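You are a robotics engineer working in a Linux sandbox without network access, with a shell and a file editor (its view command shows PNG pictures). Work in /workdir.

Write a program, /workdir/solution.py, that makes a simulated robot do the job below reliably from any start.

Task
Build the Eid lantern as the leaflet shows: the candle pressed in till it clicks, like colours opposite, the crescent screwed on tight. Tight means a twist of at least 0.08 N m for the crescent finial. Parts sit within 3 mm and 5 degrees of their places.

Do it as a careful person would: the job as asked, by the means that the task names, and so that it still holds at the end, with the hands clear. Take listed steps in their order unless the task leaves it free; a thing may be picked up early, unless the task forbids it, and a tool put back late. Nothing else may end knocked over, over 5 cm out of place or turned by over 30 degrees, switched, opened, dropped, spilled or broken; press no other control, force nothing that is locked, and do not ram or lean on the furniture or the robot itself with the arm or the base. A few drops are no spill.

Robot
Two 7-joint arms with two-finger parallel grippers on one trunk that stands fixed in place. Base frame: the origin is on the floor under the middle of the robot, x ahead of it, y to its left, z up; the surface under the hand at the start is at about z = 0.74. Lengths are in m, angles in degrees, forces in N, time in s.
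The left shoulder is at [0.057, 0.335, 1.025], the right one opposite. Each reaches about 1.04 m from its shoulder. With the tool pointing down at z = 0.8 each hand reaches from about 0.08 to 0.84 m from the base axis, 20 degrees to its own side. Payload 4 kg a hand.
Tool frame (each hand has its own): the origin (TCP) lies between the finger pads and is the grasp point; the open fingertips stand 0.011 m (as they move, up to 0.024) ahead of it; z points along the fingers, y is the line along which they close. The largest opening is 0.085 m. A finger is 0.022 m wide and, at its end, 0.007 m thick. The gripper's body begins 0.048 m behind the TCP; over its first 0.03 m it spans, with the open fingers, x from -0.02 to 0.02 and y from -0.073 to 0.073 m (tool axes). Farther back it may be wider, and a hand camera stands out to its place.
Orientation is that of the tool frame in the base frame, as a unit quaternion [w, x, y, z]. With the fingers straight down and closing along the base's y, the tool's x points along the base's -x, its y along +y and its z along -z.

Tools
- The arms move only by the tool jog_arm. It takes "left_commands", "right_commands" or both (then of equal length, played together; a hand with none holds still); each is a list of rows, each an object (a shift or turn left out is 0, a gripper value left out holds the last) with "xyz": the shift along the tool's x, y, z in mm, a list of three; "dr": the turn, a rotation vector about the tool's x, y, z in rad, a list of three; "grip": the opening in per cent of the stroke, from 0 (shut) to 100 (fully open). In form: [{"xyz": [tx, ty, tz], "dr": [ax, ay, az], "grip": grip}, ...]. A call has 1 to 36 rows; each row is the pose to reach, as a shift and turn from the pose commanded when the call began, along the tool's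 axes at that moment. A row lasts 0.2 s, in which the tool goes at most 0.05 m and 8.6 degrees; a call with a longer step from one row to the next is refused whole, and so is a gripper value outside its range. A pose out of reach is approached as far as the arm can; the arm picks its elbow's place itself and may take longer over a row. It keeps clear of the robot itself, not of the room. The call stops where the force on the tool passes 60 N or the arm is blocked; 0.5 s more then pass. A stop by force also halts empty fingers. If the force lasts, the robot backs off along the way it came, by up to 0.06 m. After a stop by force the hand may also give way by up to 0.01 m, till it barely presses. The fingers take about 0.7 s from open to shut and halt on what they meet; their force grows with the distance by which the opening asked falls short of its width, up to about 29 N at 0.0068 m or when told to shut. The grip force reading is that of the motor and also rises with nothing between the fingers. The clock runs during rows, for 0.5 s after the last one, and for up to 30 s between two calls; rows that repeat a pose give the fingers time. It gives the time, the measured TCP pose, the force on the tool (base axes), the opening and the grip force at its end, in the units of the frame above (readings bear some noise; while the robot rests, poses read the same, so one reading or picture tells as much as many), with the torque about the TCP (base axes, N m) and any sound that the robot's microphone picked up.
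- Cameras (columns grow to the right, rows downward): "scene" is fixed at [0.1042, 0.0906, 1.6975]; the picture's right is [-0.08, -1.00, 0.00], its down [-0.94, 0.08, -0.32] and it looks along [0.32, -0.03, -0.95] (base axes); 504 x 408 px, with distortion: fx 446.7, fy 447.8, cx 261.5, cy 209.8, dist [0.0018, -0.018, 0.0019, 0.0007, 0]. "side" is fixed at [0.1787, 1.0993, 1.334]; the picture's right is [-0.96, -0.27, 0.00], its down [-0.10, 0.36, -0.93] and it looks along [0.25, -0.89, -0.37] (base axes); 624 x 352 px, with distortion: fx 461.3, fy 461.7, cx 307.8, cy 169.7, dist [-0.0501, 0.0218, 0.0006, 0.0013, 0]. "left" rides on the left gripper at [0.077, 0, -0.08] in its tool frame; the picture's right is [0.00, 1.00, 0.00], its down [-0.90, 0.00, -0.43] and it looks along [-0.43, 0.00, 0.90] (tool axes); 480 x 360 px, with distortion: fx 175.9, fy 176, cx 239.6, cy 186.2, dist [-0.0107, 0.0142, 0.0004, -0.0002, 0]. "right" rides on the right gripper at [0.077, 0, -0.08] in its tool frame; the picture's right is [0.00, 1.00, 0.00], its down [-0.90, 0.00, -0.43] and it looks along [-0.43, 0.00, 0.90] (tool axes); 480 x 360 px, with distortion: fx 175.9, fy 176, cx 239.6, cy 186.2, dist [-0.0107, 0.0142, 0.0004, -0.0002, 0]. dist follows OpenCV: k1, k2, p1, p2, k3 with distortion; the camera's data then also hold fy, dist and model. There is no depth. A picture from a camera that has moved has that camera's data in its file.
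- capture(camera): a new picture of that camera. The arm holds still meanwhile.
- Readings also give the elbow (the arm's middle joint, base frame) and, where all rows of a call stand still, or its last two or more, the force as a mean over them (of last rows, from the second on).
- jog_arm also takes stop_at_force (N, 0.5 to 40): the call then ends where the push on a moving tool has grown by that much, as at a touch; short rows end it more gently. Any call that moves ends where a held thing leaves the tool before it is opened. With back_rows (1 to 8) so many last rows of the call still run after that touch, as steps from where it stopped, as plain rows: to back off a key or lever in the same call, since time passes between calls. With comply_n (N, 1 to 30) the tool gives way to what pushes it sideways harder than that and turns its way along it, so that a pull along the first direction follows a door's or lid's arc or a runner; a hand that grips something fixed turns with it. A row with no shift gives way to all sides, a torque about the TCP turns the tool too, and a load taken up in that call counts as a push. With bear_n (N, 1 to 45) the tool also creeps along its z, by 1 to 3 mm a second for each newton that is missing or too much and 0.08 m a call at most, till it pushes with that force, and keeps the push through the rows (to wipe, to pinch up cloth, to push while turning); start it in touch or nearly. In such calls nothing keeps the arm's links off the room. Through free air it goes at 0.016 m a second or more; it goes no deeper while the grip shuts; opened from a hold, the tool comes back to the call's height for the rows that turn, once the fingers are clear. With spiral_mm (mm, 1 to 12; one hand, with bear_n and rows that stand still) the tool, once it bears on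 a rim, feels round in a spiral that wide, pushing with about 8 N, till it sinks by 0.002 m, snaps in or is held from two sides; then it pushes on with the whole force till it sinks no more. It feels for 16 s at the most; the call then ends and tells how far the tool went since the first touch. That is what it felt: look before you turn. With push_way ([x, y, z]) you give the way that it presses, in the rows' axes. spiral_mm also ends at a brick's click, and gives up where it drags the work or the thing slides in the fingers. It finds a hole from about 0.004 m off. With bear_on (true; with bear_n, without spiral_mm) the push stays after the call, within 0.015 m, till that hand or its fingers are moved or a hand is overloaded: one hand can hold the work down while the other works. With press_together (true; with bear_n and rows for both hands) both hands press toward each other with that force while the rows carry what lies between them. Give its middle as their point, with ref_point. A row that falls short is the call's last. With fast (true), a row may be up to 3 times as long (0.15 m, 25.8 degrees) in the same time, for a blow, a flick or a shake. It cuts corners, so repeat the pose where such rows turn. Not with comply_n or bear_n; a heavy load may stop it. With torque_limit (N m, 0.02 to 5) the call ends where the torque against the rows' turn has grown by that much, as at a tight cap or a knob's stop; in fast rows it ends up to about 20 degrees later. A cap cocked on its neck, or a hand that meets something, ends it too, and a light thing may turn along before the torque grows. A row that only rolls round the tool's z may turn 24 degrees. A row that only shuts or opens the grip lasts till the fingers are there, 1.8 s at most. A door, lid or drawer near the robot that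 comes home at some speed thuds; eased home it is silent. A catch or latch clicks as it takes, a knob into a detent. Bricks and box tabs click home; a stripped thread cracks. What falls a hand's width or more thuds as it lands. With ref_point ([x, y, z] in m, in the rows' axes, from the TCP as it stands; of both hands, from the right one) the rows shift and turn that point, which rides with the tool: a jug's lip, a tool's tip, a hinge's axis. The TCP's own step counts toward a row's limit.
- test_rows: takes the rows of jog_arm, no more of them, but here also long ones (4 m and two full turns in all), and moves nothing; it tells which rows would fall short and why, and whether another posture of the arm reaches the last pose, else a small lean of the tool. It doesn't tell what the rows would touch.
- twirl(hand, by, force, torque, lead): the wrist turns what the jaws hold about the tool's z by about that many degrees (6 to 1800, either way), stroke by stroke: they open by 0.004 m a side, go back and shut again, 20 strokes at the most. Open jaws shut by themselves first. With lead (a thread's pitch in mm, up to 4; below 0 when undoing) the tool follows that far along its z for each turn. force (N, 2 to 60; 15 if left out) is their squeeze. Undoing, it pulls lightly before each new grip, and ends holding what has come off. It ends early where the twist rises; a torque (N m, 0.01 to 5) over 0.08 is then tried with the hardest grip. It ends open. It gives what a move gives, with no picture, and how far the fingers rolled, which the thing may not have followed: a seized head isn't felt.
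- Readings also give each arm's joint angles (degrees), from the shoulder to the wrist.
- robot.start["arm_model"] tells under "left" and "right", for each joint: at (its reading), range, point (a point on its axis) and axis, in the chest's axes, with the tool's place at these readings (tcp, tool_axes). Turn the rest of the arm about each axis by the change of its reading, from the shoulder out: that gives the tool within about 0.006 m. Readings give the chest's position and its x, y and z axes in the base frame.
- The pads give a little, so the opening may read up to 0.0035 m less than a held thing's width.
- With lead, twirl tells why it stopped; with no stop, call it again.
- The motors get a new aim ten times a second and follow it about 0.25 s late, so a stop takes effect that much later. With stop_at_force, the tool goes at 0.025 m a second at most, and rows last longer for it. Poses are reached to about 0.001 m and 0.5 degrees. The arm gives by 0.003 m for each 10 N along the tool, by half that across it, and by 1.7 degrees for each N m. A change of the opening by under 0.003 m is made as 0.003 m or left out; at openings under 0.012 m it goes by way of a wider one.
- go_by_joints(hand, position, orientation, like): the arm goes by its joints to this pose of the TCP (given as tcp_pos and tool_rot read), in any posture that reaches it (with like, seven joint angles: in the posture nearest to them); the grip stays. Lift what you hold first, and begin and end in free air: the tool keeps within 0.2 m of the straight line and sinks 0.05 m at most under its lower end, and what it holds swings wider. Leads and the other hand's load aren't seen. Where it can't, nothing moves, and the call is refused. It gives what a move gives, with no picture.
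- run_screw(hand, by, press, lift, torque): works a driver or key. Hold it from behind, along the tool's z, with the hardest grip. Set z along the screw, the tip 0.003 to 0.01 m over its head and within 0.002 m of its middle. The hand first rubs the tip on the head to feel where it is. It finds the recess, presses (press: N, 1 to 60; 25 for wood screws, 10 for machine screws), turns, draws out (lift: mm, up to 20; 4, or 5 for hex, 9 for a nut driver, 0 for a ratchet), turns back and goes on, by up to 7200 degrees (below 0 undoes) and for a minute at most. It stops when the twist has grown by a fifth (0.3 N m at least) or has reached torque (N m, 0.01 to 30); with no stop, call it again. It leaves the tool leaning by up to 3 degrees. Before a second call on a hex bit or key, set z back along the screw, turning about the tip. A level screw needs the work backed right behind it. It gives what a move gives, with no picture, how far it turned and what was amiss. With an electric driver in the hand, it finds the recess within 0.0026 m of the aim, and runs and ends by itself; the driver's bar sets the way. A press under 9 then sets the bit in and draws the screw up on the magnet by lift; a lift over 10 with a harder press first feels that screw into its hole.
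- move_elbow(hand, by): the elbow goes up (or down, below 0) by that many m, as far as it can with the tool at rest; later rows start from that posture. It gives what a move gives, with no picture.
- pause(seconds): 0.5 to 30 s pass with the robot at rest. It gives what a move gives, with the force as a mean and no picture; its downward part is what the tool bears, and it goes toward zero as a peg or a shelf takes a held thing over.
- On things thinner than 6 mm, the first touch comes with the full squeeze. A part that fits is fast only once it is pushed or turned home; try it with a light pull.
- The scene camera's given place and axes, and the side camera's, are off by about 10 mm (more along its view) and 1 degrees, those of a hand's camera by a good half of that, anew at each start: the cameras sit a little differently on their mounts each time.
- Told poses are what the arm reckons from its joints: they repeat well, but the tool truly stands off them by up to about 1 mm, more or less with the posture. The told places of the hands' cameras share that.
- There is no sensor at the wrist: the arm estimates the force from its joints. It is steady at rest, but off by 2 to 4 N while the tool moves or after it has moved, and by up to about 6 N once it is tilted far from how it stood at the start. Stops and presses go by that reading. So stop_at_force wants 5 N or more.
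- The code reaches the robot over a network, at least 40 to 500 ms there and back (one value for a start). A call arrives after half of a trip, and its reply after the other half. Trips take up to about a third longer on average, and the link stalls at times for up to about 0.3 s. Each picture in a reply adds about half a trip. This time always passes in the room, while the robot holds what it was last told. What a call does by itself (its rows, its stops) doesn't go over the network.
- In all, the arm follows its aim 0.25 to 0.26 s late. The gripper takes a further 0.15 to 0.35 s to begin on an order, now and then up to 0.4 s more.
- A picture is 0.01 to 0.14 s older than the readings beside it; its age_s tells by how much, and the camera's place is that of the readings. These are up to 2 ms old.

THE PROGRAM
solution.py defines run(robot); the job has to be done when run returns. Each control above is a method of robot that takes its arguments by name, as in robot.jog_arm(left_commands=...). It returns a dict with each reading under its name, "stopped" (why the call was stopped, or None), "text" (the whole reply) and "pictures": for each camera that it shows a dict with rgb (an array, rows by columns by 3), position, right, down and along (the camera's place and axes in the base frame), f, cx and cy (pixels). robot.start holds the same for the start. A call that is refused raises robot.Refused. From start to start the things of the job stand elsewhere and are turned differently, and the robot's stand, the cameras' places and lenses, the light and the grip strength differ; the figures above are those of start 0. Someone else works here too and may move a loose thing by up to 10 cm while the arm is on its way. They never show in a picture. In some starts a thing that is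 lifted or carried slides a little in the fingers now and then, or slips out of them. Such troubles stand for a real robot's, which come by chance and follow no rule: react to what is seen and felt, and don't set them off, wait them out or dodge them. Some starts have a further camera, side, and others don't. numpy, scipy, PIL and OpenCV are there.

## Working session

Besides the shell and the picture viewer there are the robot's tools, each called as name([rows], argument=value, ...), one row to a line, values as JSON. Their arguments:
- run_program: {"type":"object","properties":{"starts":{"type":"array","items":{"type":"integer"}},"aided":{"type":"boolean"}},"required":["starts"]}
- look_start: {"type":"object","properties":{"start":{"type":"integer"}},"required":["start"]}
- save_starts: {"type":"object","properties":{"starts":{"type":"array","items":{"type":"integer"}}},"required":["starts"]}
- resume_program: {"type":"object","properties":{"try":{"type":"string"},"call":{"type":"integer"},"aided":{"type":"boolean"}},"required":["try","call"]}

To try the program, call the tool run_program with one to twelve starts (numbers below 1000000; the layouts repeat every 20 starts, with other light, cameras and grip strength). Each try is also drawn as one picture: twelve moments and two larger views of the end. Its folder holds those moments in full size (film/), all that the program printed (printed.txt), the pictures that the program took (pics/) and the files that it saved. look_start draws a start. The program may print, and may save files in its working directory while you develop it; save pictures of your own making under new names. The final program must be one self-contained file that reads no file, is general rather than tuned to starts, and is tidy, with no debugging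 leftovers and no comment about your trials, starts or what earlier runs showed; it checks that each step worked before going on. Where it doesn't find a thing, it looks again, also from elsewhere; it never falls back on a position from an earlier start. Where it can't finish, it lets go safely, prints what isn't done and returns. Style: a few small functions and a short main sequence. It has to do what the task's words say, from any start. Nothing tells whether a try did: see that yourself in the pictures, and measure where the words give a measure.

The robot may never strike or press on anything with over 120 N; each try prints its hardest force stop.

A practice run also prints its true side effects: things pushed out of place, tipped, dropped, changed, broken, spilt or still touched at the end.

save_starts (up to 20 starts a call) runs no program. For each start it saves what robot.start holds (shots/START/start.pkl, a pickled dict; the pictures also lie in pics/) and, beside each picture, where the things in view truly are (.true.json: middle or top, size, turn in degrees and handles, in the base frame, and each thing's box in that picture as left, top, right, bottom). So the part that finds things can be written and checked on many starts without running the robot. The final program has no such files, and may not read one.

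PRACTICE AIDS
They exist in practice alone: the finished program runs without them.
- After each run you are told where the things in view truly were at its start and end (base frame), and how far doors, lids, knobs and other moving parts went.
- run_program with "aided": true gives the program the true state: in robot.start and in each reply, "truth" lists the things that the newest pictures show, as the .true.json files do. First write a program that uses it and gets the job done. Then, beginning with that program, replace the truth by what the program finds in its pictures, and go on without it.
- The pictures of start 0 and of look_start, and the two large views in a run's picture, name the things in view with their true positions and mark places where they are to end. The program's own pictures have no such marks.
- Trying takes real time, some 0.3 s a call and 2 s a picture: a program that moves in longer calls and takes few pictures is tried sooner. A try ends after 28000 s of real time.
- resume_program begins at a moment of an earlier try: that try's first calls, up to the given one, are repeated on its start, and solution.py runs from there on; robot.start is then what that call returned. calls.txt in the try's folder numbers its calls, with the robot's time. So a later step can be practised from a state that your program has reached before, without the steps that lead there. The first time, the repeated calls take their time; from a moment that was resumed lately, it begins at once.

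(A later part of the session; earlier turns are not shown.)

```bash
cd /workdir && cat src/c_vision.py src/d_hand.py
```

```text
# ---------------------------------------------------------------- finding shapes in pictures

class View:
    """A picture as maps of colour strength, with the camera's pose (corrected by its mount's error)."""

    def __init__(self, picture, mount=np.eye(4), origin=np.eye(4), screens=np.empty((0, 4, 4))):
        self.lens, self.screens = picture, screens
        self.told = np.eye(4)
        self.told[:3, :3] = Rotation.from_matrix(np.c_[picture['right'], picture['down'], picture['along']]).as_matrix()
        self.told[:3, 3] = picture['position']
        self.pose = inverse(origin) @ self.told @ mount
        r, g, b = cv2.split(cv2.GaussianBlur(np.float32(picture['rgb']), (0, 0), 0.6))
        self.maps = np.vstack([
            (g - r) / 20,                                        # GREEN
            (r - g) / 12 + 1,                                    # NOT_GREEN
            np.maximum(g - 1.4 * b, -3) / 14,                    # GOLD
            (r - b) / 30,                                        # WARM
            (np.minimum(r, b) - 0.5 * np.maximum(r, g)) / 22 - 0.8,  # WHITE
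            2.5 - (r + g + b) / 60,                              # DARK
            (r - 1.7 * g) / 15,                                  # RED
            (b - r) / 15,                                        # BLUE
            (g - b - 1.1 * np.maximum(r - g, 0)) / 10,           # STRAW
            30 - 4 * np.log(r + g + b + 30)])                    # SHADE

    def pixels(self, points):
        """Pixels of points given in the camera's frame, and whether each lies in the picture."""
        lens, (height, width) = self.lens, self.lens['rgb'].shape[:2]
        k1, k2, p1, p2, k3 = map(float, lens.get('dist', np.zeros(5)))
        depth = np.maximum(points[..., 2], 1e-3)
        x, y = np.clip(points[..., 0] / depth, -2, 2), np.clip(points[..., 1] / depth, -2, 2)
        r = x * x + y * y
        stretch = 1 + r * (k1 + r * (k2 + r * k3))
        u = lens['cx'] + lens['f'] * (x * stretch + 2 * p1 * x * y + p2 * (r + 2 * x * x))
        v = lens['cy'] + lens.get('fy', lens['f']) * (y * stretch + 2 * p2 * x * y + p1 * (r + 2 * y * y))
        return u, v, (u > 1) & (u < width - 2) & (v > 1) & (v < height - 4) & (r < 3.2)

    def colour(self, colour, points):
        """Strength of a colour at points given in the camera's frame; 0 outside the picture."""
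        u, v, inside = self.pixels(points)
        u, v = np.atleast_2d(np.float32(u), np.float32(v + colour * len(self.lens['rgb'])))
        return np.where(inside, cv2.remap(self.maps, u, v, cv2.INTER_LINEAR).reshape(inside.shape), np.nan)

    def bare(self, shape, pose):
        """The shape with those edges blanked that known things hide."""
        shape = shape.copy()
        shape[hidden(self.pose[:3, 3], apply(pose, shape[:, :3]), self.screens), 3:6] = 0
        return shape

    def outline(self, shape, poses):
        """Per pose: the edge points, a step of one pixel outward from each, and their shares of the outline."""
        poses = np.float32(inverse(self.pose) @ poses)
        point, tangent, one, other = (shape[:, k:k + 3] @ poses[..., :3, :3].swapaxes(-1, -2) for k in (0, 3, 6, 9))
        point = point + poses[..., None, :3, 3]
        across = np.cross(tangent, unit(point))
        front, back = (one * point).sum(-1) < 0, (other * point).sum(-1) < 0
        solid = (shape[:, 6:9] * shape[:, 9:12]).sum(-1) > -0.99
        share = np.linalg.norm(across, axis=-1) * ((front != back) & (front | solid))
        outward = np.sign((across * (one + other)).sum(-1, keepdims=True))
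        return point, unit(across) * outward * point[..., 2:] / self.lens['f'], share

    def match(self, shape, poses, slack=0.0):
        """Per pose: how well the picture shows the shape's outline, give or take slack, from about 0 to 1."""
        point, across, share = self.outline(shape, poses)
        reach = np.maximum(1.5, slack * self.lens['f'] / np.maximum(point[..., 2:], 0.05))
        inner, outer = (self.colour(shape[:, 12], point + way * reach * across) for way in (-1, 1))
        step = np.minimum(inner - outer, np.maximum(2 * inner, 0))
        return (np.tanh(np.nan_to_num(step)) * share).sum(-1) / (share.sum(-1) + 0.03 * len(shape))

    def edges(self, shape, pose, reach):
        """Edge points of the shape, each with the plane through the camera in which the picture shows it."""
        point, across, share = self.outline(shape, pose)
        offsets = np.arange(-reach - 1, reach + 1.1, 0.25)
        profile = self.colour(shape[:, 12:], point[:, None] + offsets[:, None] * across[:, None])
        drop, offsets = np.nan_to_num(profile[:, :-8] - profile[:, 8:]), offsets[4:-4]
        strength = drop.max(1)
        peak = np.maximum(drop - 0.7 * strength[:, None], 0) * (abs(offsets - offsets[drop.argmax(1), None]) < 1.6)
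        offset = peak @ offsets / (peak.sum(1) + 1e-9)
        plane = unit(across - offset[:, None] * point * (across ** 2).sum(1, keepdims=True) / (point ** 2).sum(1, keepdims=True))
        plane *= (np.tanh(strength) * np.sqrt(share) / (np.linalg.norm(across, axis=1) + 1e-9))[:, None]
        found = (share > 0) & (strength > 0.3) & (abs(offset) < reach - 0.4)
        return shape[found, :3], plane[found]


def misfit(edges, pose):
    """Distances in pixels between found edges and a shape at this pose in the camera's frame."""
    points, planes = edges
    return (apply(pose, points) * planes).sum(1)


def nudge(amounts):
    return frame(*amounts[:3] / 1000, *amounts[3:])


def refine(shape, views, pose, spread, reaches=(5, 3, 2, 2)):
    """Fits the pose to the pictures; spread is how far (mm, degrees) it may be off along and about its own axes."""
    spread, amounts = np.array(spread, float), np.zeros(6)
    sights = [(view, view.bare(shape, pose)) for view in views]
    for reach in reaches:
        found = [(inverse(view.pose), view.edges(seen, pose @ nudge(amounts * spread), reach)) for view, seen in sights]
        def residuals(a):
            moved = pose @ nudge(a * spread)
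            return np.concatenate([misfit(edges, camera @ moved) for camera, edges in found] + [0.4 * a])
        amounts = least_squares(residuals, amounts, loss='cauchy', f_scale=0.2 * reach, max_nfev=25).x
    pose = pose @ nudge(amounts * spread)
    return pose, np.mean([view.match(seen, pose) for view, seen in sights])


def play(pose, lift=0.0, tilt=0.0):
    """The spread of a thing at rest: free to shift and turn on its support, and by so much to rise and tilt."""
    vertical = abs(pose[2, :3]) > 0.7
    return np.r_[np.where(vertical, lift, 6), np.where(vertical, 8, tilt)[::-1]]


def best(shape, view, poses, slack, count):
    scores = [view.match(shape, poses[k:k + 500], slack) for k in range(0, len(poses), 500)]
    return poses[np.argsort(-np.concatenate(scores + [[]]))[:count]]


def search(part, view, spots):
    """The part's likeliest pose and its match, over all the ways it can rest on these spots."""
    colour, point = part.telltale
    shakes = np.array([frame(x, y, 0, yaw) for x, y, yaw in itertools.product((-0.0014, 0, 0.0014), (-0.0014, 0, 0.0014), (-5, 0, 5))])
    spots = spots[~hidden(view.pose[:3, 3], spots + 0.012 * UP, view.screens)]
    found = [(None, 0.0)]
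    for rests in part.rests:
        telltale = view.colour(colour, apply(inverse(view.pose), spots + (rests @ np.r_[point, 1])[:, None, :3]))
        ways, places = np.nonzero(telltale > 0.6)
        poses = rests[ways]
        poses[:, :3, 3] += spots[places]
        poses = best(part.shape, view, best(part.shape[::5], view, poses, 0.0025, 1500), 0.0025, 40)
        poses = np.repeat(poses, len(shakes), 0)
        shake = np.tile(shakes, (len(poses) // len(shakes), 1, 1))
        poses[:, :3, :3] = shake[:, :3, :3] @ poses[:, :3, :3]
        poses[:, :3, 3] += shake[:, :3, 3]
        found += [refine(part.shape, [view], pose, play(pose), (3, 2, 2)) for pose in best(part.shape, view, poses, 0, 1)]
    return max(found, key=lambda f: f[1])


def calibrate(views, sightings, base):
    """The error of a hand camera's mount and the base's pose that best explain several views of the base."""
    found = [(view.told, view.edges(PLINTH, seen, 2)) for view, seen in zip(views, sightings)]
    def poses(a):
        return nudge(a[:6]), base @ nudge(np.r_[a[6:10], 0, 0])
    def residuals(a):
        mount, pose = poses(a)
        prior = a * [0.1, 0.1, 0.1, 0.5, 0.5, 0.5, 0.01, 0.01, 1.0, 0.01]
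        return np.concatenate([misfit(edges, inverse(told @ mount) @ pose) for told, edges in found] + [prior])
    amounts = least_squares(residuals, np.zeros(10)).x
    fit = least_squares(residuals, amounts, loss='soft_l1', f_scale=0.5)
    return *poses(fit.x), np.median(abs(fit.fun))


# ---------------------------------------------------------------- the hands
# A hand's pose is that of its TCP with z pointing up the arm and x away from the camera.

FLIP = np.diag([-1.0, 1, -1, 1])  # between a hand's frame and its tool frame
EYE = np.array([-0.077, 0, 0.08])
ROOM = 0.018  # how much wider than a part the fingers open


def hand_boxes(opening):
    half = 500 * opening
    tip = 24.5 - 13.5 * (half / 42.5) ** 2.2
    finger = np.vstack([box(22, 9, -tip, 12 - tip, y=half + 4.5), box(22, 14, 12 - tip, 36 - tip, y=half + 7),
                        box(28, 30, 36 - tip, 66 - tip, y=half + 15)])
    return np.vstack([finger, frame(yaw=180) @ finger, box(40, 146, 48, 110), box(95, 76, 75, 160, 8),
                      box(65, 36, 68, 135, -72), box(96, 96, 150, 360)])


class Hand:
    """One arm with its gripper, its camera and what it holds."""

    def __init__(self, job, side):
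        self.job, self.side, self.sign = job, side, 1 if side == 'left' else -1
        self.origin, self.mount = frame(0.48), np.eye(4)  # the bench frame as this arm reckons it; the camera's error
        self.part = self.held = self.width = self.home = None

    def read(self, name):
        return self.job.readings[f'{self.side}_{name}']

    def pose(self):
        told = frame(*self.read('tcp_pos'))
        told[:3, :3] = Rotation.from_quat(np.roll(self.read('tool_rot'), -1)).as_matrix()
        return inverse(self.origin) @ told @ FLIP

    def numbers(self, pose):
        """Place, yaw, pitch and roll, with the yaw as the wrist can turn to it."""
        yaw, pitch, roll = Rotation.from_matrix(pose[:3, :3]).as_euler('ZYX', degrees=True)
        middle = 130 * self.sign
        return np.r_[pose[:3, 3], middle + (yaw - middle + 180) % 360 - 180, pitch, roll]

    def between(self, poses, stride=1):
        """Poses a row apart (or so many rows) on the way through these poses."""
        way = []
        for a, b in zip(map(self.numbers, poses), map(self.numbers, poses[1:])):
            rows = max(np.linalg.norm(b[:3] - a[:3]) / 0.04, abs(b[3:] - a[3:]).sum() / 7.5, 1e-6) / stride
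            way += [frame(*numbers) for numbers in np.linspace(a, b, int(np.ceil(rows)) + 1)[1:]]
        return np.array(way)

    def rows(self, poses):
        moves = FLIP @ inverse(self.pose()) @ poses @ FLIP
        return {f'{self.side}_commands': [
            {'xyz': (1000 * move[:3, 3]).tolist(), 'dr': Rotation.from_matrix(move[:3, :3]).as_rotvec().tolist()}
            for move in moves]}

    def comfort(self, pose):
        """How far the pose lies within the arm's reach and the wrist's turn, on the scale of a clearance."""
        span = np.linalg.norm(apply(self.origin @ pose, 0.31 * UP) - (0.057, 0.335 * self.sign, 1.025))
        return min((span - 0.25) / 3, (0.725 - span) / 3, (145 - abs(self.numbers(pose)[3] - 130 * self.sign)) / 2000)

    def reaches(self, poses):
        rows = self.rows(self.between([self.pose(), *poses], 7))
        return 'fall short' not in self.job.call('test_rows', **rows)['text']

    def route(self, start, end):
        """The lowest way up, across and down that keeps the hand and its load clear of everything."""
        bulk = hand_boxes(self.read('opening'))
        if self.part:
            bulk = np.vstack([bulk, self.held @ self.part.boxes])
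        others = np.vstack([self.job.things(self.part), self.job.bounds(self), CUSHION])
        for height in np.arange(0.85, 1.2, 0.02):
            way = [raised(pose, max(height - pose[2, 3], 0)) for pose in (start, end)]
            if all(gap(pose @ bulk, others) > 0.02 for pose in [way[0], *self.between(way)]):
                return [*way, end]
        raise Missed(f'the {self.side} hand has no free way')

    def go(self, *poses, **options):
        """Moves through the poses; only a guarded move may end early."""
        way = self.between([self.pose(), *poses])
        for k in range(0, len(way), 36):
            reply = self.job.call('jog_arm', **self.rows(way[k:k + 36]), **options)
            if reply['stopped'] and options:
                break
            error = self.numbers(self.pose()) - self.numbers(way[k:k + 36][-1])
            if reply['stopped'] or np.linalg.norm(error[:3]) > 0.012 or abs(error[3:]).max() > 4:
                raise Missed(f'the {self.side} arm fell short ({reply["stopped"]})')
        return reply

    def travel(self, pose):
        self.job.make_way(self)
        self.go(*self.route(self.pose(), pose))

    def park(self):
        self.go(*self.route(self.pose(), inverse(self.origin) @ frame(0.36, 0.47 * self.sign, 1.02, 60 * self.sign)))

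    def open(self, width):
        self.job.call('jog_arm', **{f'{self.side}_commands': [{'grip': min(100, width / 0.00085)}]})

    def holds(self):
        return abs(self.read('opening') - self.width) < min(0.004, 0.6 * self.width)

    def above(self, target):
        return (self.pose() @ self.held)[2, 3] - target[2, 3]

    def look(self, part=None):
        """A picture in which to look for the part, with all else that is known as screens."""
        picture = self.job.call('capture', camera=self.side)['pictures'][self.side]
        fingers = self.pose() @ hand_boxes(self.read('opening') + 0.004)
        return View(picture, self.mount, self.origin, np.vstack([fingers, GROUND, self.job.things(part)]))


class Job:
    """The robot, its latest readings and the parts."""

    def __init__(self, robot):
        self.robot, self.readings = robot, dict(robot.start)
        self.hands, self.busy = [Hand(self, 'left'), Hand(self, 'right')], None
        self.base = frame(z=FLOOR)
        self.chance = np.random.default_rng(0)
        self.candle, post, pane, self.roof, self.finial = kit()
        self.posts = [replace(post, pose=pose) for pose in POST_RACK]
        self.panes = [replace(pane, pose=pose) for pose in PANE_RACK]

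    def call(self, name, **arguments):
        try:
            reply = getattr(self.robot, name)(**arguments)
        except self.robot.Refused as refusal:
            raise Missed(f'{name} was refused: {refusal}')
        self.readings.update(reply)
        return reply

    def things(self, but=None):
        parts = [self.candle, *self.posts, *self.panes, self.roof, self.finial]
        return np.vstack([part.pose @ part.boxes for part in parts if part is not but and part.pose is not None])

    def bounds(self, hand):
        """What a hand must keep clear of besides the parts: the leaflet, the table's far ends and the robot's stand."""
        return np.vstack([KEEP_OUT, inverse(hand.origin) @ box(320, 1000, 780, 910)])

    def make_way(self, hand):
        if self.busy not in (None, hand):
            self.busy.park()
        self.busy = hand
```

```bash
cd /workdir && cat src/e_find.py src/f_task.py; cat dev/mk.py dev/dbg.py
```

```text
# ---------------------------------------------------------------- finding the base and the parts

def facing(point, reach, yaw, pitch=0, roll=0, off=(15, 0)):
    """The hand's pose whose camera sees the point at this distance, so many degrees off its middle."""
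    sight = frame(pitch=off[0], roll=-off[1])[:3, :3] @ (0.43, 0, -0.9)
    return frame(*point, yaw, pitch, roll) @ frame(*(-reach * sight - EYE))


def find_base(job):
    """Sets the bench frame roughly, from a picture taken high above."""
    base = replace(job.roof, shape=BASE, telltale=(GREEN, (0.035, 0, 0)), rests=[frame(yaw=-30) @ turns(6, 61)])
    for (x, y), hand in itertools.product([(0, 0), (-0.05, 0.1), (-0.05, -0.1)], job.hands):
        hand.travel(frame(x, y, 1.04, 20 * hand.sign))
        view = hand.look()
        view.screens = view.screens[:6]
        places = spots(-0.02, 0, 0.18, 0.25) * (1, 1, 0) + FLOOR * UP
        pose, score = search(base, view, places)
        if score > 0.3:
            pose, score = refine(BASE, [view], pose, (5, 5, 5, 2, 2, 2))
        note('base', hand.side, score, pose)
        if score > 0.6:
            origin = hand.origin @ frame(pose[0, 3], pose[1, 3], 0, np.degrees(np.arctan2(pose[1, 0], pose[0, 0])))
            job.hands[0].origin = job.hands[1].origin = origin
            return
    raise Missed('the base is not to be seen')


def tune(hand):
    """Looks at the base from all round, to learn the camera's true mount and the bench frame; gives the views."""
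    shifts = np.array([frame(x, y, FLOOR) for x, y, _ in spots(0, 0, 0.025, 0.025, 0.002)])
    views, sightings = [], []
    for reach, yaw, pitch, roll, off in [(0.30, 5, 0, 0, (15, 0)), (0.16, 5, 0, 0, (15, 0)), (0.22, 60, -15, 0, (10, 20)),
                                         (0.24, 90, 20, 0, (20, -15)), (0.17, 180, 0, 0, (15, 0)),
                                         (0.28, 180, 0, 0, (30, 0)), (0.22, 90, 0, 20, (5, 0))]:
        pose = facing(FLOOR * UP, reach, yaw * hand.sign, pitch, roll * hand.sign, off)
        if hand.comfort(pose) > 0:
            hand.travel(pose)
            view = hand.look()
            view.screens = view.screens[:6]
            seen, score = refine(BASE, [view], best(BASE, view, shifts, 0.002, 1)[0], (5, 5, 5, 2, 2, 2))
            note('cal', score)
            if score > 0.55:
                views.append(view)
                sightings.append(seen)
    if len(views) < 5:
        raise Missed(f'the {hand.side} camera does not show the base well enough')
    hand.mount, base, residual = calibrate(views, sightings, raised(hand.origin, FLOOR))
    hand.origin = raised(base, -FLOOR)
    note('tuned', residual, hand.mount, hand.origin)
    if residual > 0.5:
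        raise Missed(f'the views of the {hand.side} camera do not agree')


def sort_panes(job):
    """The panes in the rack by their colour: the two red ones, then the two blue ones."""
    hand, window = job.hands[1], np.mgrid[-0.016:0.017:0.004, 0:1, 0.04:0.081:0.004].reshape(3, -1).T
    for x, yaw in [(-0.07, -15), (0.03, -165), (-0.12, -30)]:
        hand.travel(frame(x, -0.2, 0.96, yaw))
        view = hand.look()
        redness = []
        for pane in job.panes:
            points = apply(pane.pose, window)
            points = apply(inverse(view.pose), points[~hidden(view.pose[:3, 3], points, view.screens)])
            redness.append(np.sum(view.colour(RED, points) > 1) - np.sum(view.colour(BLUE, points) > 1) if len(points) else 0)
        note('colours', np.array(redness))
        if sorted(np.sign(redness) * (np.abs(redness) > 8)) == [-1, -1, 1, 1]:
            for pane, red in zip(job.panes, np.array(redness) > 0):
                pane.name, pane.shape = ('red pane', PANES[RED]) if red else ('blue pane', PANES[BLUE])
            return sorted(job.panes, key=lambda pane: pane.name != 'red pane')
    raise Missed('two red and two blue panes are not to be seen in the rack')


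def survey(job, parts):
    """Looks over the bench for loose parts, from more places if one does not show."""
    scores = dict.fromkeys(parts, 0.4)
    lookouts = [(-0.08, 0, 20), (-0.08, -0.22, 20), (-0.08, 0.22, 20), (-0.1, 0.14, 90), (-0.1, -0.14, 90),
                (-0.04, -0.2, 180), (-0.04, 0.2, 180)]
    for k, (x, y, yaw) in enumerate(lookouts):
        wanted = [part for part in parts if scores[part] < (0.68 if k < 3 else 0.45)]
        if not wanted:
            break
        hand = job.hands[int(y < 0)] if y else job.busy
        hand.travel(frame(x + job.chance.uniform(-0.01, 0.01), y, 1.01, yaw * hand.sign))
        view = hand.look()
        for part in wanted:
            view.screens = np.vstack([view.screens[:10], GROUND, job.things(part)])
            pose, score = search(part, view, spots(-0.06, 0, 0.22, 0.45))
            note('survey', k, part.name, score, pose)
            if score > scores[part]:
                part.pose, scores[part] = pose, score


def viewpoints(job, hand, part):
    """Pairs of poses from which the hand sees the part from two sides, the best first."""
    points, faces = apply(part.pose, part.shape[:, :3]), part.shape[:, 6:9] @ part.pose[:3, :3].T
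    things, bulk = np.vstack([job.things(part), GROUND]), hand_boxes(hand.read('opening'))
    others = np.vstack([job.things(), job.bounds(hand), CUSHION])
    def merit(pose):
        eye = apply(pose, EYE)
        if hand.comfort(pose) < 0.003 or gap(pose @ bulk, others) < 0.02:
            return 0
        showing = np.maximum((faces * unit(eye - points)).sum(1), 0) * ~hidden(eye, points, things)
        return showing.mean() / np.linalg.norm(eye - points.mean(0)) ** 0.7
    pairs = [[frame(*points.mean(0), yaw * hand.sign) @ frame(0.06, side * 0.45 * (rise + 0.08), rise) for side in (-1, 1)]
             for yaw in range(15, 250, 25) for rise in (0.11, 0.16, 0.21)]
    merits = np.array([min(map(merit, pair)) for pair in pairs]) * job.chance.uniform(0.85, 1, len(pairs))
    return [pairs[k] for k in np.argsort(-merits) if merits[k] > 0]


def look_round(job, part):
    """Two views of the part, by the hand on its side if that can."""
    y = part.pose[1, 3]
    for hand in sorted(job.hands, key=lambda hand: -hand.sign * y - 0.06 * (hand is job.busy)):
        for pair in viewpoints(job, hand, part)[:4]:
            job.make_way(hand)
            pair.sort(key=lambda pose: distance(pose, hand.pose()))
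            if hand.reaches([*hand.route(hand.pose(), pair[0]), *hand.route(*pair)]):
                views = []
                for pose in pair:
                    hand.travel(pose)
                    views.append(hand.look(part))
                return views
    raise Missed(f'there is no view of the {part.name}')


def inspect(job, part):
    """Measures the part near where it was last seen; tells whether it is there."""
    views, (x, y, z) = look_round(job, part), part.pose[:3, 3]
    if max(abs(x), abs(y)) < 0.05 and z > RACK:
        found = [refine(part.shape, views, raised(part.pose, by), (1, 1, 3, 8 if part is job.finial else 1, 0, 0)) for by in (0, 0.006)]
    elif part.rests:
        guesses = [search(replace(part, rests=[rests]), view, spots(x, y, 0.03, 0.03))[0] for rests in part.rests for view in views]
        found = [refine(part.shape, views, pose, play(pose)) for pose in [part.pose, *guesses] if pose is not None]
        pose = max(found, key=lambda f: f[1])[0]
        tilted, score = refine(part.shape, views, pose, play(pose, 4, 6))
        note('tilted', score, tilted)
        found.append((tilted, score - 0.06))
    else:
        found = [refine(part.shape, views, part.pose, (0.7, 0.7, 0, 0.1, 0, 0))]
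    pose, score = max(found, key=lambda f: f[1])
    note('inspect', part.name, score, pose, truth=part)
    if score > part.sure:
        part.pose = pose
    return score > part.sure


def locate(job, part):
    if part.pose is None or not inspect(job, part):
        if part.rests:
            part.pose = None
            survey(job, [part])
        if part.pose is None or not inspect(job, part):
            raise Missed(f'the {part.name} is not to be found')


# ---------------------------------------------------------------- handling the parts

def ease(job, hand, part, pose, width):
    """The room that the open hand has at a pose and above it, counting in the arm's reach; below 0 if it has none."""
    way = np.array([raised(pose, by) for by in (0, 0.03, 0.06, 0.1)])
    room = min(hand.comfort(way[0]), hand.comfort(way[2]), 0.015)
    if room > 0:
        bulk = way[:, None] @ hand_boxes(width + ROOM)
        room = min(room, 5 * gap(bulk[0], GROUND), gap(bulk, np.vstack([job.things(part), job.bounds(hand)])))
    return room


def plans(job, part, holds, targets):
    """Hands, grips and targets with which the part can be moved, the roomiest first."""
    def effort(hand, pose):
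        return 1e-4 * min(lean(pose), 25) + 1e-5 * abs(hand.numbers(pose)[3] - 130 * hand.sign) - 0.004 * hand.sign * pose[1, 3]
    found = []
    for hand in job.hands:
        picks = [(ease(job, hand, part, part.pose @ grip, width), effort(hand, part.pose @ grip), grip, width)
                 for grip, width in holds if lean(part.pose @ grip) < 36]
        for room, cost, grip, width in sorted(picks, key=lambda pick: pick[1] - pick[0])[:6]:
            for target in targets if room > 0 else []:
                least = min(room, ease(job, hand, part, target @ grip, width))
                if least > 0:
                    found.append((cost + effort(hand, target @ grip) - least, least, hand, grip, width, target))
    return [plan[1:] for plan in sorted(found, key=lambda plan: plan[0])]


def pick(hand, part, grip, width):
    """Grips the part, once a last look has shown that it is still there."""
    pose = part.pose @ grip
    hand.travel(raised(pose, 0.06))
    hand.open(width + ROOM)
    if hand.go(raised(pose, 0.05), pose, stop_at_force=8)['stopped']:
        raise Missed(f'something is in the way of the {part.name}')
    if part.marks is not None:
        seen, score = refine(part.shape, [hand.look(part)], part.pose, play(part.pose) / 8)
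        note('at grip', score, inverse(part.pose) @ seen)
        if score < 0.25 or distance(seen, part.pose) > 0.003:
            raise Missed(f'the {part.name} has moved')
        part.pose = seen
    hand.part, hand.held, hand.width, hand.home = part, inverse(grip), width, part.pose
    hand.held[[0, 2], 3] = (inverse(hand.pose()) @ part.pose)[[0, 2], 3]
    hand.open(0)
    note('gripped', hand.read('opening'), grip @ hand.held)
    if not hand.holds():
        raise Missed(f'the fingers missed the {part.name}')


def check_hold(hand):
    """Sees whether the part is still in the fingers and how far it has slid; gives the view."""
    part, view = hand.part, hand.look(hand.part)
    if not hand.holds():
        raise Missed(f'the {part.name} has slipped out')
    if part.marks is not None:
        slides = np.array([raised(hand.pose() @ hand.held, -by) for by in np.arange(-0.004, 0.02, 0.0005)])
        pose = best(view.bare(part.marks, slides[8]), view, slides, 0, 1)[0]
        sideways = abs(hand.held[1, :3]) > 0.7
        spread = (1.5, 1.5, 1, 1, 0, 0) if part.shape is ROOF else np.r_[0.7 * sideways, 0, 0, 0]
        pose, score = refine(part.shape, [view], pose, spread, (3, 2, 2))
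        note('hold', view.match(part.marks, pose), score, inverse(hand.pose() @ hand.held) @ pose, truth=part)
        if view.match(part.marks, pose) > 0.25:
            hand.held = inverse(hand.pose()) @ pose
    part.pose = hand.pose() @ hand.held
    return view


def lower(hand, target, depth, push):
    """Lowers the held part onto the target until it meets a force."""
    aim = target @ inverse(hand.held)
    reply = hand.go(raised(aim, depth + 0.012), raised(aim, depth + 0.005), stop_at_force=6)
    note('near', inverse(target) @ hand.pose() @ hand.held, truth=hand.part)
    if not reply['stopped']:
        reply = hand.go(raised(aim, depth + 0.003), raised(aim, -0.004 - 0.0004 * push), stop_at_force=push)
    note('lowered', inverse(target) @ hand.pose() @ hand.held, reply['stopped'], 'snap' in reply['text'])
    return reply


def sight_base(job, view):
    """Measures the base anew, or the roof once that hides it."""
    view.screens = np.vstack([view.screens[:10], GROUND, job.things(job.roof)])
    shape, pose = (ROOF, job.roof.pose) if job.busy.part is job.finial else (PLINTH, job.base)
    seen, score = refine(shape, [view], pose, (0.5, 0.5, 0, 0.3, 0, 0), (3, 2, 2))
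    note('base now', score, raised(seen @ inverse(pose) @ job.base, -FLOOR))
    if score > 0.4:
        job.base = seen @ inverse(pose) @ job.base


def insert(hand, seat):
    """Presses the held part into its seat; where it lands on the rim, feels round for the way in."""
    job, part = hand.job, hand.part
    hand.travel(raised(job.base @ seat @ inverse(hand.held), part.depth + 0.025))
    view = check_hold(hand)
    if part is not job.roof:
        sight_base(job, view)
    target, slack = job.base @ seat, 0.003 if part.marks is not None else 0.025
    reply = lower(hand, target, part.depth, part.push)
    for remedy in ({'spiral_mm': 5}, {}, None):
        if not hand.holds() or hand.above(target) > slack:
            check_hold(hand)
        if hand.above(target) < slack and (part is not job.candle or 'snap' in reply['text'] or remedy is None):
            return
        if remedy is not None and (not remedy or hand.above(target) > 0.6 * part.depth):
            reply = job.call('jog_arm', **hand.rows([hand.pose()] * 8), bear_n=part.push + 5 * (not remedy), **remedy)
            note('REMEDY', remedy, hand.above(target) * 1000, reply['text'][-220:])
    raise Missed(f'the {part.name} does not go home')


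def set_down(hand, target):
    hand.travel(raised(target @ inverse(hand.held), 0.045))
    check_hold(hand)
    lower(hand, target, 0.016, 6)


def let_go(hand):
    if hand.holds():
        hand.part.pose = hand.pose() @ hand.held
    hand.open(hand.width + ROOM)
    hand.part = None


def put_back(hand):
    """Frees the hand after a mishap: what it still holds goes back to where it came from, or else straight down."""
    if hand.holds():
        try:
            set_down(hand, hand.home)
        except Missed:
            hand.go(raised(hand.pose(), -0.25), stop_at_force=6)
    let_go(hand)


def take(job, part, holds, targets):
    """Picks the part up in a way that can bring it to one of the targets; gives the hand and that target."""
    for room, hand, grip, width, target in plans(job, part, holds, targets)[:12]:
        job.make_way(hand)
        start, end = part.pose @ grip, target @ grip
        clear = max(start[2, 3] + 0.06, end[2, 3] + part.depth + 0.025)
        way = [*hand.route(hand.pose(), start), raised(start, clear - start[2, 3]), raised(end, clear - end[2, 3]), end]
        ok = hand.reaches(way)
        note('plan', part.name, hand.side, room * 1000, hand.numbers(start)[3:], hand.numbers(end), ok)
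        if ok:
            pick(hand, part, grip, width)
            return hand, target
    return None, None


def free_ground(job, part):
    """The places on the board that have most room round them."""
    others = np.vstack([job.things(part), GROUND[2:]])
    places = [frame(*spot) for spot in spots(-0.12, 0, 0.03, 0.2, 0.04)]
    return sorted(places, key=lambda place: -min(gap(place @ part.boxes, others), 0.09) + 0.05 * abs(place[1, 3]))[:4]


def stand_up(job, part):
    """Stands a lying part on free ground; one that is hemmed in is first laid there."""
    for holds, rest in ((RIGHTING, np.eye(4)), (SHIFTING, LYING)):
        targets = [place @ turn @ rest for place in free_ground(job, part) for turn in turns(30)]
        if rest is LYING:
            targets = [target for target in targets if any(
                lean(target @ grip) < 36 and ease(job, hand, part, target @ grip, width) > 0.01
                for hand in job.hands for grip, width in RIGHTING)]
        hand, target = take(job, part, holds, targets)
        if hand:
            set_down(hand, target)
            return let_go(hand)
    raise Missed(f'there is no way to grip the {part.name}')


def screw(hand):
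    """Turns the finial on its stud until the twist rises, and rises again at once on a new grip."""
    start, rolled, tight = hand.pose(), 0, 0
    for _ in range(9):
        reply = hand.job.call('twirl', hand=hand.side, by=720, force=15, torque=0.15, lead=1.0)
        note('twirl', reply['stopped'], reply.get('fingers rolled'), hand.pose(), truth=hand.job.finial)
        turned = abs(reply.get('fingers rolled', 0))
        rolled += turned
        tight = tight + 1 if 'twist' in (reply['stopped'] or '') and (turned < 40 or not tight) else 0
        if tight == 2:
            return
        hand.go(raised(start, -min(rolled / 360000, 0.006)))
    raise Missed('the finial does not come tight')


def try_to_fit(job, part, seat):
    """One attempt to bring the part from where it is to its seat; tells whether it is known to be there."""
    locate(job, part)
    if distance(part.pose, job.base @ seat) < 0.0028:
        return True
    if lean(part.pose) > 45:
        stand_up(job, part)
        return False
    hand, target = take(job, part, part.grips, job.base @ raised(seat, 0.006 * (part is job.finial)) @ part.alike)
    if not hand:
        raise Missed(f'there is no way to grip the {part.name}')
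    insert(hand, inverse(job.base) @ target)
    if part is job.finial:
        screw(hand)
    let_go(hand)
    part.pose = job.base @ seat @ max(part.alike, key=lambda turn: (job.base @ seat @ turn)[:3, 0] @ part.pose[:3, 0])
    return part not in (*job.panes, job.finial)


def fit(job, part, seat):
    for _ in range(8):
        try:
            if try_to_fit(job, part, seat):
                return
        except Missed as miss:
            print(f'Trying again: {miss}.')
            if job.busy.part:
                put_back(job.busy)
    raise Missed(f'the {part.name} could not be fitted')


def build(job):
    for hand in job.hands:
        hand.park()
    find_base(job)
    for hand in job.hands:
        tune(hand)
    panes = sort_panes(job)
    survey(job, [job.roof, job.candle, job.finial])
    fit(job, job.candle, frame())
    for post, (i, j) in zip(job.posts, CORNERS):
        fit(job, post, frame(0.041 * i, 0.041 * j))
    for pane, yaw in zip(panes, (-90, 90, 0, 180)):
        fit(job, pane, frame(yaw=yaw) @ frame(y=0.041))
    fit(job, job.roof, frame(z=EAVES - FLOOR))
    fit(job, job.finial, frame(z=EAVES - FLOOR + 0.056))


def run(robot):
    job = Job(robot)
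    try:
        build(job)
        print('The lantern is built.')
    except Missed as miss:
        print(f'The lantern is not finished: {miss}.')
    if job.busy:
        job.busy.park()
import sys,re,glob
s=''.join(open(f).read() for f in sorted(glob.glob('/workdir/src/[a-z]_*.py')))
if 'final' in sys.argv:
    s=re.sub(r'^ *note\(.*\n','',s,flags=re.M)
else: s+=open('/workdir/dev/dbg.py').read()
for extra in sys.argv[1:]:
    if extra.endswith('.py'): s+=open(extra).read()
open('/workdir/solution.py','w').write(s); compile(s,'s','exec'); print(len(s.split('\n')),'lines')


# ---- development only
import pickle as _pickle, time as _time
_JOB=[None]; _N=[0]; _T0=_time.time()
def _six(T): return np.r_[T[:3,3]*1000,Rotation.from_matrix(T[:3,:3]).as_euler('ZYX',degrees=True)]
def _fmt(x):
    if isinstance(x,np.ndarray):
        if x.shape==(4,4): x=_six(x)
        return '['+' '.join(('%.1f'%v if abs(v)>=1 or x.shape!=(6,) or True else '') for v in x.ravel())+']'
    if isinstance(x,(float,np.floating)): return '%.3g'%x
    return str(x)[:300].replace('the force on the tool changed by as much as was asked; the commanded pose now lies on the row\'s line, as far along as the tool got','force')
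def note(*a,truth=None):
    job=_JOB[0]; extra=''
    if truth is not None and job.readings.get('truth'):
        ts=[t for t in job.readings['truth'] if truth.name.split()[-1] in t['name']]
        if ts and truth.pose is not None:
            h=job.busy; ref=h.origin@(h.pose()@h.held if h.part is truth else truth.pose)
            t=min(ts,key=lambda t:np.linalg.norm(np.array(t['centre'])-ref[:3,3]-[0,0,0.03]))
            b0=_B0[0]; extra=' TRUE %s y%s t%s'%(_fmt((np.array(t['centre'])-[b0[0],b0[1],0])*1000),t['yaw'],t['tilt'])
    print('%4.0f #%d'%(job.readings['time'],_N[0]),*map(_fmt,a),extra)
_B0=[[0,0]]
_init=Job.__init__
def _new(self,robot):
    _init(self,robot); _JOB[0]=self
    for t in robot.start.get('truth',[]):
        if 'base' in t['name']: _B0[0]=t['centre']
Job.__init__=_new
_look=Hand.look
def _newlook(self,part=None):
    v=_look(self,part); _N[0]+=1
    _pickle.dump(dict(pic=v.lens,mount=self.mount,origin=self.origin,screens=v.screens,side=self.side,pose=self.pose(),part=part and part.name,part_pose=part and part.pose,held=self.held if self.part else None,opening=self.read('opening'),truth=self.job.readings.get('truth')),open('v%03d.pkl'%_N[0],'wb'))
    return v
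Hand.look=_newlook
```

```bash
cd /workdir && python3 dev/mk.py && ls runs | tail -5 && cat runs/015_start0/printed.txt | cut -c1-220 | head -120
```

```text
929 lines
012_start8
012_start9
013_start2
014_start0
015_start0
  10 #1 base left 0.693 [-9.6 5.4 764.2 0.1 -0.2 -1.0] 
  12 #2 cal 0.706 
  14 #3 cal 0.822 
  18 #4 cal 0.74 
  20 #5 cal 0.808 
  25 #6 cal 0.8 
  27 #7 cal 0.803 
  31 #8 cal 0.708 
  31 #8 tuned 0.173 [-0.9 -0.0 -2.9 0.2 0.5 0.2] [467.2 6.6 1.0 0.1 0.0 0.0] 
  39 #9 cal 0.779 
  41 #10 cal 0.853 
  44 #11 cal 0.698 
  47 #12 cal 0.802 
  52 #13 cal 0.799 
  54 #14 cal 0.826 
  58 #15 cal 0.757 
  58 #15 tuned 0.15 [-6.4 2.0 2.9 -0.5 -0.4 0.1] [468.0 8.1 -0.5 0.1 0.0 0.0] 
  62 #16 colours [44.0 -31.0 -25.0 47.0] 
  64 #17 survey 0 roof 0.689 [-131.1 182.1 746.0 30.7 0.0 0.0] 
  64 #17 survey 0 candle 0.876 [-103.2 43.5 746.0 -5.7 0.0 0.0] 
  64 #17 survey 0 finial 0.585 [-160.2 -147.8 759.0 95.8 0.0 90.0] 
  70 #18 survey 1 finial 0.638 [-160.3 -147.8 759.0 95.3 0.0 90.0] 
  76 #19 survey 2 finial 0.266 [84.3 -159.3 746.0 93.8 0.0 0.0] 
  83 #21 tilted 0.791 [-102.5 43.2 746.3 -6.8 -2.3 0.2] 
  83 #21 inspect candle 0.791 [-103.0 43.1 746.0 -5.8 0.0 0.0]  TRUE [-103.0 43.0 764.0] y23.0 t0
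  83 #21 plan candle left 15 [129.2 0.0 0.0] [0.0 0.0 0.8 135.0 0.0 0.0] True 
  91 #22 at grip 0.625 [-0.1 0.1 0.0 -0.1 0.0 0.0] 
  93 #22 gripped 0.038 [-0.1 0.1 0.1 0.0 0.0 0.0] 
  95 #23 hold 0.57 0.57 [-0.4 -0.4 0.5 -0.0 0.0 -0.0]  TRUE [0.0 1.0 815.0] y29.0 t0
  95 #23 base now 0.821 [-0.3 0.2 0.0 -0.0 0.0 0.0] 
  97 #23 near [-0.3 -0.4 10.7 0.3 0.2 -0.2]  TRUE [-1.0 1.0 794.0] y29.0 t0
  99 #23 lowered [0.1 -0.4 1.0 -0.3 -0.1 -0.0] stopped in row 2 (left hand): force True 
 106 #25 inspect post 0.486 [5.7 204.6 762.0 -0.0 0.0 0.0]  TRUE [5.0 205.0 812.0] y-90.0 t0
 106 #25 plan post left 14.3 [90.0 0.0 0.0] [0.0 -0.0 0.9 90.0 0.0 0.0] True 
 115 #26 at grip 0.626 [-0.3 1.1 0.0 0.0 0.0 0.0] 
 116 #26 gripped 0.0159 [0.0 1.0 -0.5 0.0 0.0 0.0] 
 119 #27 hold 0.661 0.455 [-0.0 0.0 0.5 -0.0 0.0 0.0]  TRUE [41.0 -41.0 854.0] y-90.0 t0
 119 #27 base now 0.704 [-0.4 0.5 0.0 0.1 0.0 0.0] 
 121 #27 near [0.8 0.5 19.1 -0.1 0.0 0.0]  TRUE [42.0 -41.0 835.0] y-90.0 t0
 123 #27 lowered [-0.2 -0.9 0.9 -0.1 0.0 0.0] stopped in row 2 (left hand): force False 
 130 #29 inspect post 0.55 [75.3 204.4 762.0 -0.0 0.0 0.0]  TRUE [75.0 205.0 812.0] y-90.0 t0
 130 #29 plan post left 15 [90.0 0.0 0.0] [-0.0 -0.0 0.9 90.1 0.0 0.0] True 
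 137 #30 at grip 0.608 [0.1 1.2 0.0 0.5 0.0 0.0] 
 139 #30 gripped 0.0159 [0.0 1.5 -0.4 0.0 0.0 0.0] 
 142 #31 hold 0.714 0.474 [0.1 -0.0 0.5 0.0 0.0 0.0]  TRUE [-42.0 -41.0 854.0] y-90.0 t0
 142 #31 base now 0.709 [-0.6 0.5 0.0 -0.5 0.0 0.0] 
 143 #31 near [0.0 -0.3 18.8 -0.1 0.3 -0.0]  TRUE [-42.0 -41.0 835.0] y-91.0 t0
 146 #31 lowered [0.5 0.2 0.6 -0.1 -0.2 0.0] stopped in row 2 (left hand): force False 
 152 #33 inspect post 0.456 [5.4 270.2 762.0 -0.0 0.0 0.0]  TRUE [5.0 270.0 812.0] y-90.0 t0
 152 #33 plan post left 15 [180.0 0.0 0.0] [0.0 0.0 0.9 89.5 0.0 0.0] True 
 161 #34 at grip 0.498 [-0.9 -0.2 0.0 -0.1 0.0 0.0] 
 162 #34 gripped 0.0159 [-0.7 0.0 0.0 0.0 0.0 0.0] 
 166 #35 hold 0.696 0.496 [-0.0 -0.5 -1.0 -0.0 0.0 0.0]  TRUE [41.0 40.0 855.0] y180.0 t1
 166 #35 base now 0.745 [-0.4 0.1 -0.0 -0.5 0.0 0.0] 
 168 #35 near [-0.4 -1.1 18.8 -0.0 -0.2 -0.1]  TRUE [40.0 40.0 836.0] y180.0 t1
 170 #35 lowered [-0.2 -0.4 -0.4 -0.0 0.3 -0.2] stopped in row 2 (left hand): force False 
 178 #37 inspect post 0.557 [75.4 269.4 762.0 -0.0 0.0 0.0]  TRUE [75.0 270.0 812.0] y-90.0 t0
 178 #37 plan post left 15 [90.0 0.0 0.0] [-0.0 0.0 0.9 89.5 0.0 0.0] True 
 185 #38 at grip 0.561 [-0.1 0.5 0.0 0.2 0.0 0.0] 
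 187 #38 gripped 0.0159 [-0.0 -0.5 0.2 0.0 0.0 0.0] 
 190 #39 hold 0.673 0.555 [-0.5 0.0 1.0 -0.0 0.0 -0.0]  TRUE [-42.0 42.0 855.0] y-91.0 t0
 190 #39 base now 0.696 [-0.7 0.1 -0.0 -0.3 0.0 0.0] 
 192 #39 near [-0.9 0.4 19.5 0.1 0.0 0.2]  TRUE [-42.0 42.0 835.0] y-90.0 t0
 194 #39 lowered [0.2 -0.5 0.9 0.1 0.0 0.0] stopped in row 2 (left hand): force False 
 203 #41 inspect red pane 0.698 [4.6 -170.0 746.0 90.0 0.0 0.0]  TRUE [5.0 -170.0 797.0] y-90.0 t0
 203 #41 plan red pane right 15 [-90.0 0.0 0.0] [0.0 -0.0 0.9 -90.3 0.0 0.0] True 
 211 #41 gripped 0.0027 [0.7 -0.0 0.7 0.0 0.0 0.0] 
 214 #42 base now 0.42 [0.0 0.4 -0.0 -0.4 0.0 0.0] 
 216 #42 near [-0.8 0.1 108.9 0.2 0.3 0.2]  TRUE [42.0 -1.0 926.0] y-90.0 t0
 221 #42 lowered [0.6 -0.6 0.2 -0.3 -0.0 -0.2] None False 
 231 #44 inspect red pane 0.478 [40.6 -0.3 766.7 89.4 0.0 0.0]  TRUE [41.0 0.0 817.0] y-90.0 t0
 238 #46 inspect red pane 0.451 [75.2 -270.6 746.0 90.0 0.0 0.0]  TRUE [75.0 -270.0 797.0] y-90.0 t0
 238 #46 plan red pane right 15 [-90.0 0.0 0.0] [-0.0 0.0 0.9 -90.4 0.0 0.0] True 
 246 #46 gripped 0.0027 [0.2 -0.0 0.3 0.0 0.0 0.0] 
 249 #47 base now 0.526 [-0.6 0.6 -0.0 -0.3 0.0 0.0] 
 251 #47 near [-0.7 -0.6 108.4 -0.3 -0.1 -0.4]  TRUE [-41.0 1.0 925.0] y-91.0 t0
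 256 #47 lowered [-1.0 0.3 0.6 0.2 0.5 0.2] stopped in row 4 (right hand): force False 
 262 #49 inspect red pane 0.503 [-41.3 0.4 767.2 89.9 0.0 0.0]  TRUE [-41.0 0.0 817.0] y-90.0 t0
 267 #51 inspect blue pane 0.432 [75.6 -171.5 746.0 90.0 0.0 0.0]  TRUE [75.0 -170.0 797.0] y-90.0 t0
 267 #51 plan blue pane right 15 [-90.0 0.0 0.0] [-0.0 0.0 0.9 -180.3 0.0 0.0] True 
 275 #51 gripped 0.0027 [0.4 -0.0 -0.7 0.0 0.0 0.0] 
 280 #52 base now 0.429 [-0.7 0.5 -0.0 -0.4 0.0 0.0] 
 281 #52 near [0.6 -0.4 109.5 0.1 -0.2 -0.2]  TRUE [1.0 42.0 920.0] y180.0 t0
 286 #52 lowered [-0.2 0.3 6.5 -0.3 0.1 -0.0] stopped in row 4 (right hand): force False 
 300 #54 inspect blue pane 0.339 [0.6 41.5 766.9 -1.4 0.0 0.0]  TRUE [0.0 42.0 817.0] y180.0 t0
 309 #56 inspect blue pane 0.616 [4.6 -270.1 746.0 90.0 0.0 0.0]  TRUE [5.0 -270.0 797.0] y-90.0 t0
 309 #56 plan blue pane right 15 [-90.0 0.0 0.0] [-0.0 -0.0 0.9 -180.4 0.0 0.0] True 
 316 #56 gripped 0.0027 [-0.7 0.0 0.3 0.0 0.0 0.0] 
 320 #57 base now 0.0953 [-0.7 0.1 -0.0 -0.4 0.0 0.0] 
 322 #57 near [0.5 -0.4 108.5 0.0 -0.2 -0.2]  TRUE [0.0 -40.0 925.0] y180.0 t0
 328 #57 lowered [-0.0 0.1 -0.1 0.0 -0.2 0.0] stopped in row 4 (right hand): force False 
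 333 #59 inspect blue pane 0.291 [-1.2 -40.5 766.8 -0.9 0.0 0.0]  TRUE [-1.0 -40.0 817.0] y180.0 t0
 345 #61 tilted 0.694 [-131.0 181.3 746.8 30.7 0.1 -0.2] 
 345 #61 inspect roof 0.691 [-131.0 181.3 746.0 30.6 0.0 0.0]  TRUE [-131.0 181.0 778.0] y121.0 t0
 345 #61 plan roof left 15 [135.6 0.0 0.0] [-0.0 0.0 0.9 104.6 0.0 0.0] True 
 354 #62 at grip 0.559 [-0.2 0.4 0.0 -0.0 0.0 0.0] 
 356 #62 gripped 0.0296 [-0.0 0.1 0.4 0.0 0.0 0.0] 
 359 #63 hold 0.517 0.577 [-0.2 -0.0 -0.4 0.2 0.0 0.0]  TRUE [0.0 0.0 938.0] y90.0 t1
 361 #63 near [-0.2 0.8 14.9 0.3 -0.0 -0.2]  TRUE [0.0 1.0 917.0] y90.0 t1
 363 #63 lowered [0.9 -0.1 0.2 -0.2 -0.1 0.2] stopped in row 2 (left hand): force False 
 373 #65 tilted 0.661 [-160.6 -145.5 760.1 94.8 7.2 91.5] 
 373 #65 inspect finial 0.651 [-160.5 -145.5 759.0 94.7 0.0 90.0]  TRUE [-141.0 -144.0 759.0] y95.0 t90
 373 #65 plan finial right 12.5 [-175.3 -28.0 0.0] [-0.1 -0.2 0.8 -60.0 62.0 0.0] True 
 384 #66 at grip 0.489 [-0.1 0.0 1.6 -0.0 -0.8 -0.0] 
 386 #66 gripped 0.026 [0.0 0.2 1.3 0.0 0.0 -0.0] 
 393 #67 hold 0.486 0.486 [-0.3 -0.0 -1.0 -0.0 0.0 0.0]  TRUE [-149.0 -159.0 808.0] y-160.0 t2
 395 #67 near [-0.4 -0.8 20.9 0.0 0.1 -0.2]  TRUE [-149.0 -159.0 785.0] y-160.0 t1
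 397 #67 lowered [0.1 0.3 1.6 -0.1 -0.1 0.2] stopped in row 2 (right hand): force False 
 404 #69 tilted 0.617 [-150.0 -160.0 746.1 20.0 1.0 0.1] 
 404 #69 inspect finial 0.618 [-149.8 -160.0 746.0 20.3 0.0 0.0]  TRUE [-149.0 -160.0 765.0] y-160.0 t0
 404 #69 plan finial right 10.7 [-159.7 0.0 0.0] [-0.0 0.0 1.0 -120.4 0.0 0.0] True 
 414 #70 at grip 0.677 [0.3 -0.1 0.0 -0.0 0.0 0.0] 
 416 #70 gripped 0.026 [0.1 -0.0 0.8 0.0 0.0 0.0] 
 419 #71 hold 0.676 0.676 [0.0 -0.2 1.0 -0.0 0.0 -0.0]  TRUE [-1.0 0.0 984.0] y-121.0 t0
 419 #71 base now 0.721 [0.1 -0.7 -0.0 -0.4 0.0 0.0] 
 420 #71 near [-0.6 0.1 13.2 -0.3 0.1 0.1]  TRUE [0.0 -1.0 963.0] y-121.0 t0
 422 #71 lowered [0.9 0.2 1.8 0.3 0.2 -0.0] stopped in row 2 (right hand): force False 
 472 #71 twirl None 720 [-1.4 1.1 957.4 59.9 -0.4 -0.5]  TRUE [0.0 0.0 949.0] y-116.0 t0
 528 #71 twirl None 720 [-1.8 1.1 955.8 59.7 0.8 0.3]  TRUE [0.0 0.0 947.0] y-112.0 t0
 583 #71 twirl None 720 [-0.7 -1.6 952.7 60.5 0.1 0.7]  TRUE [0.0 0.0 945.0] y-107.0 t0
```

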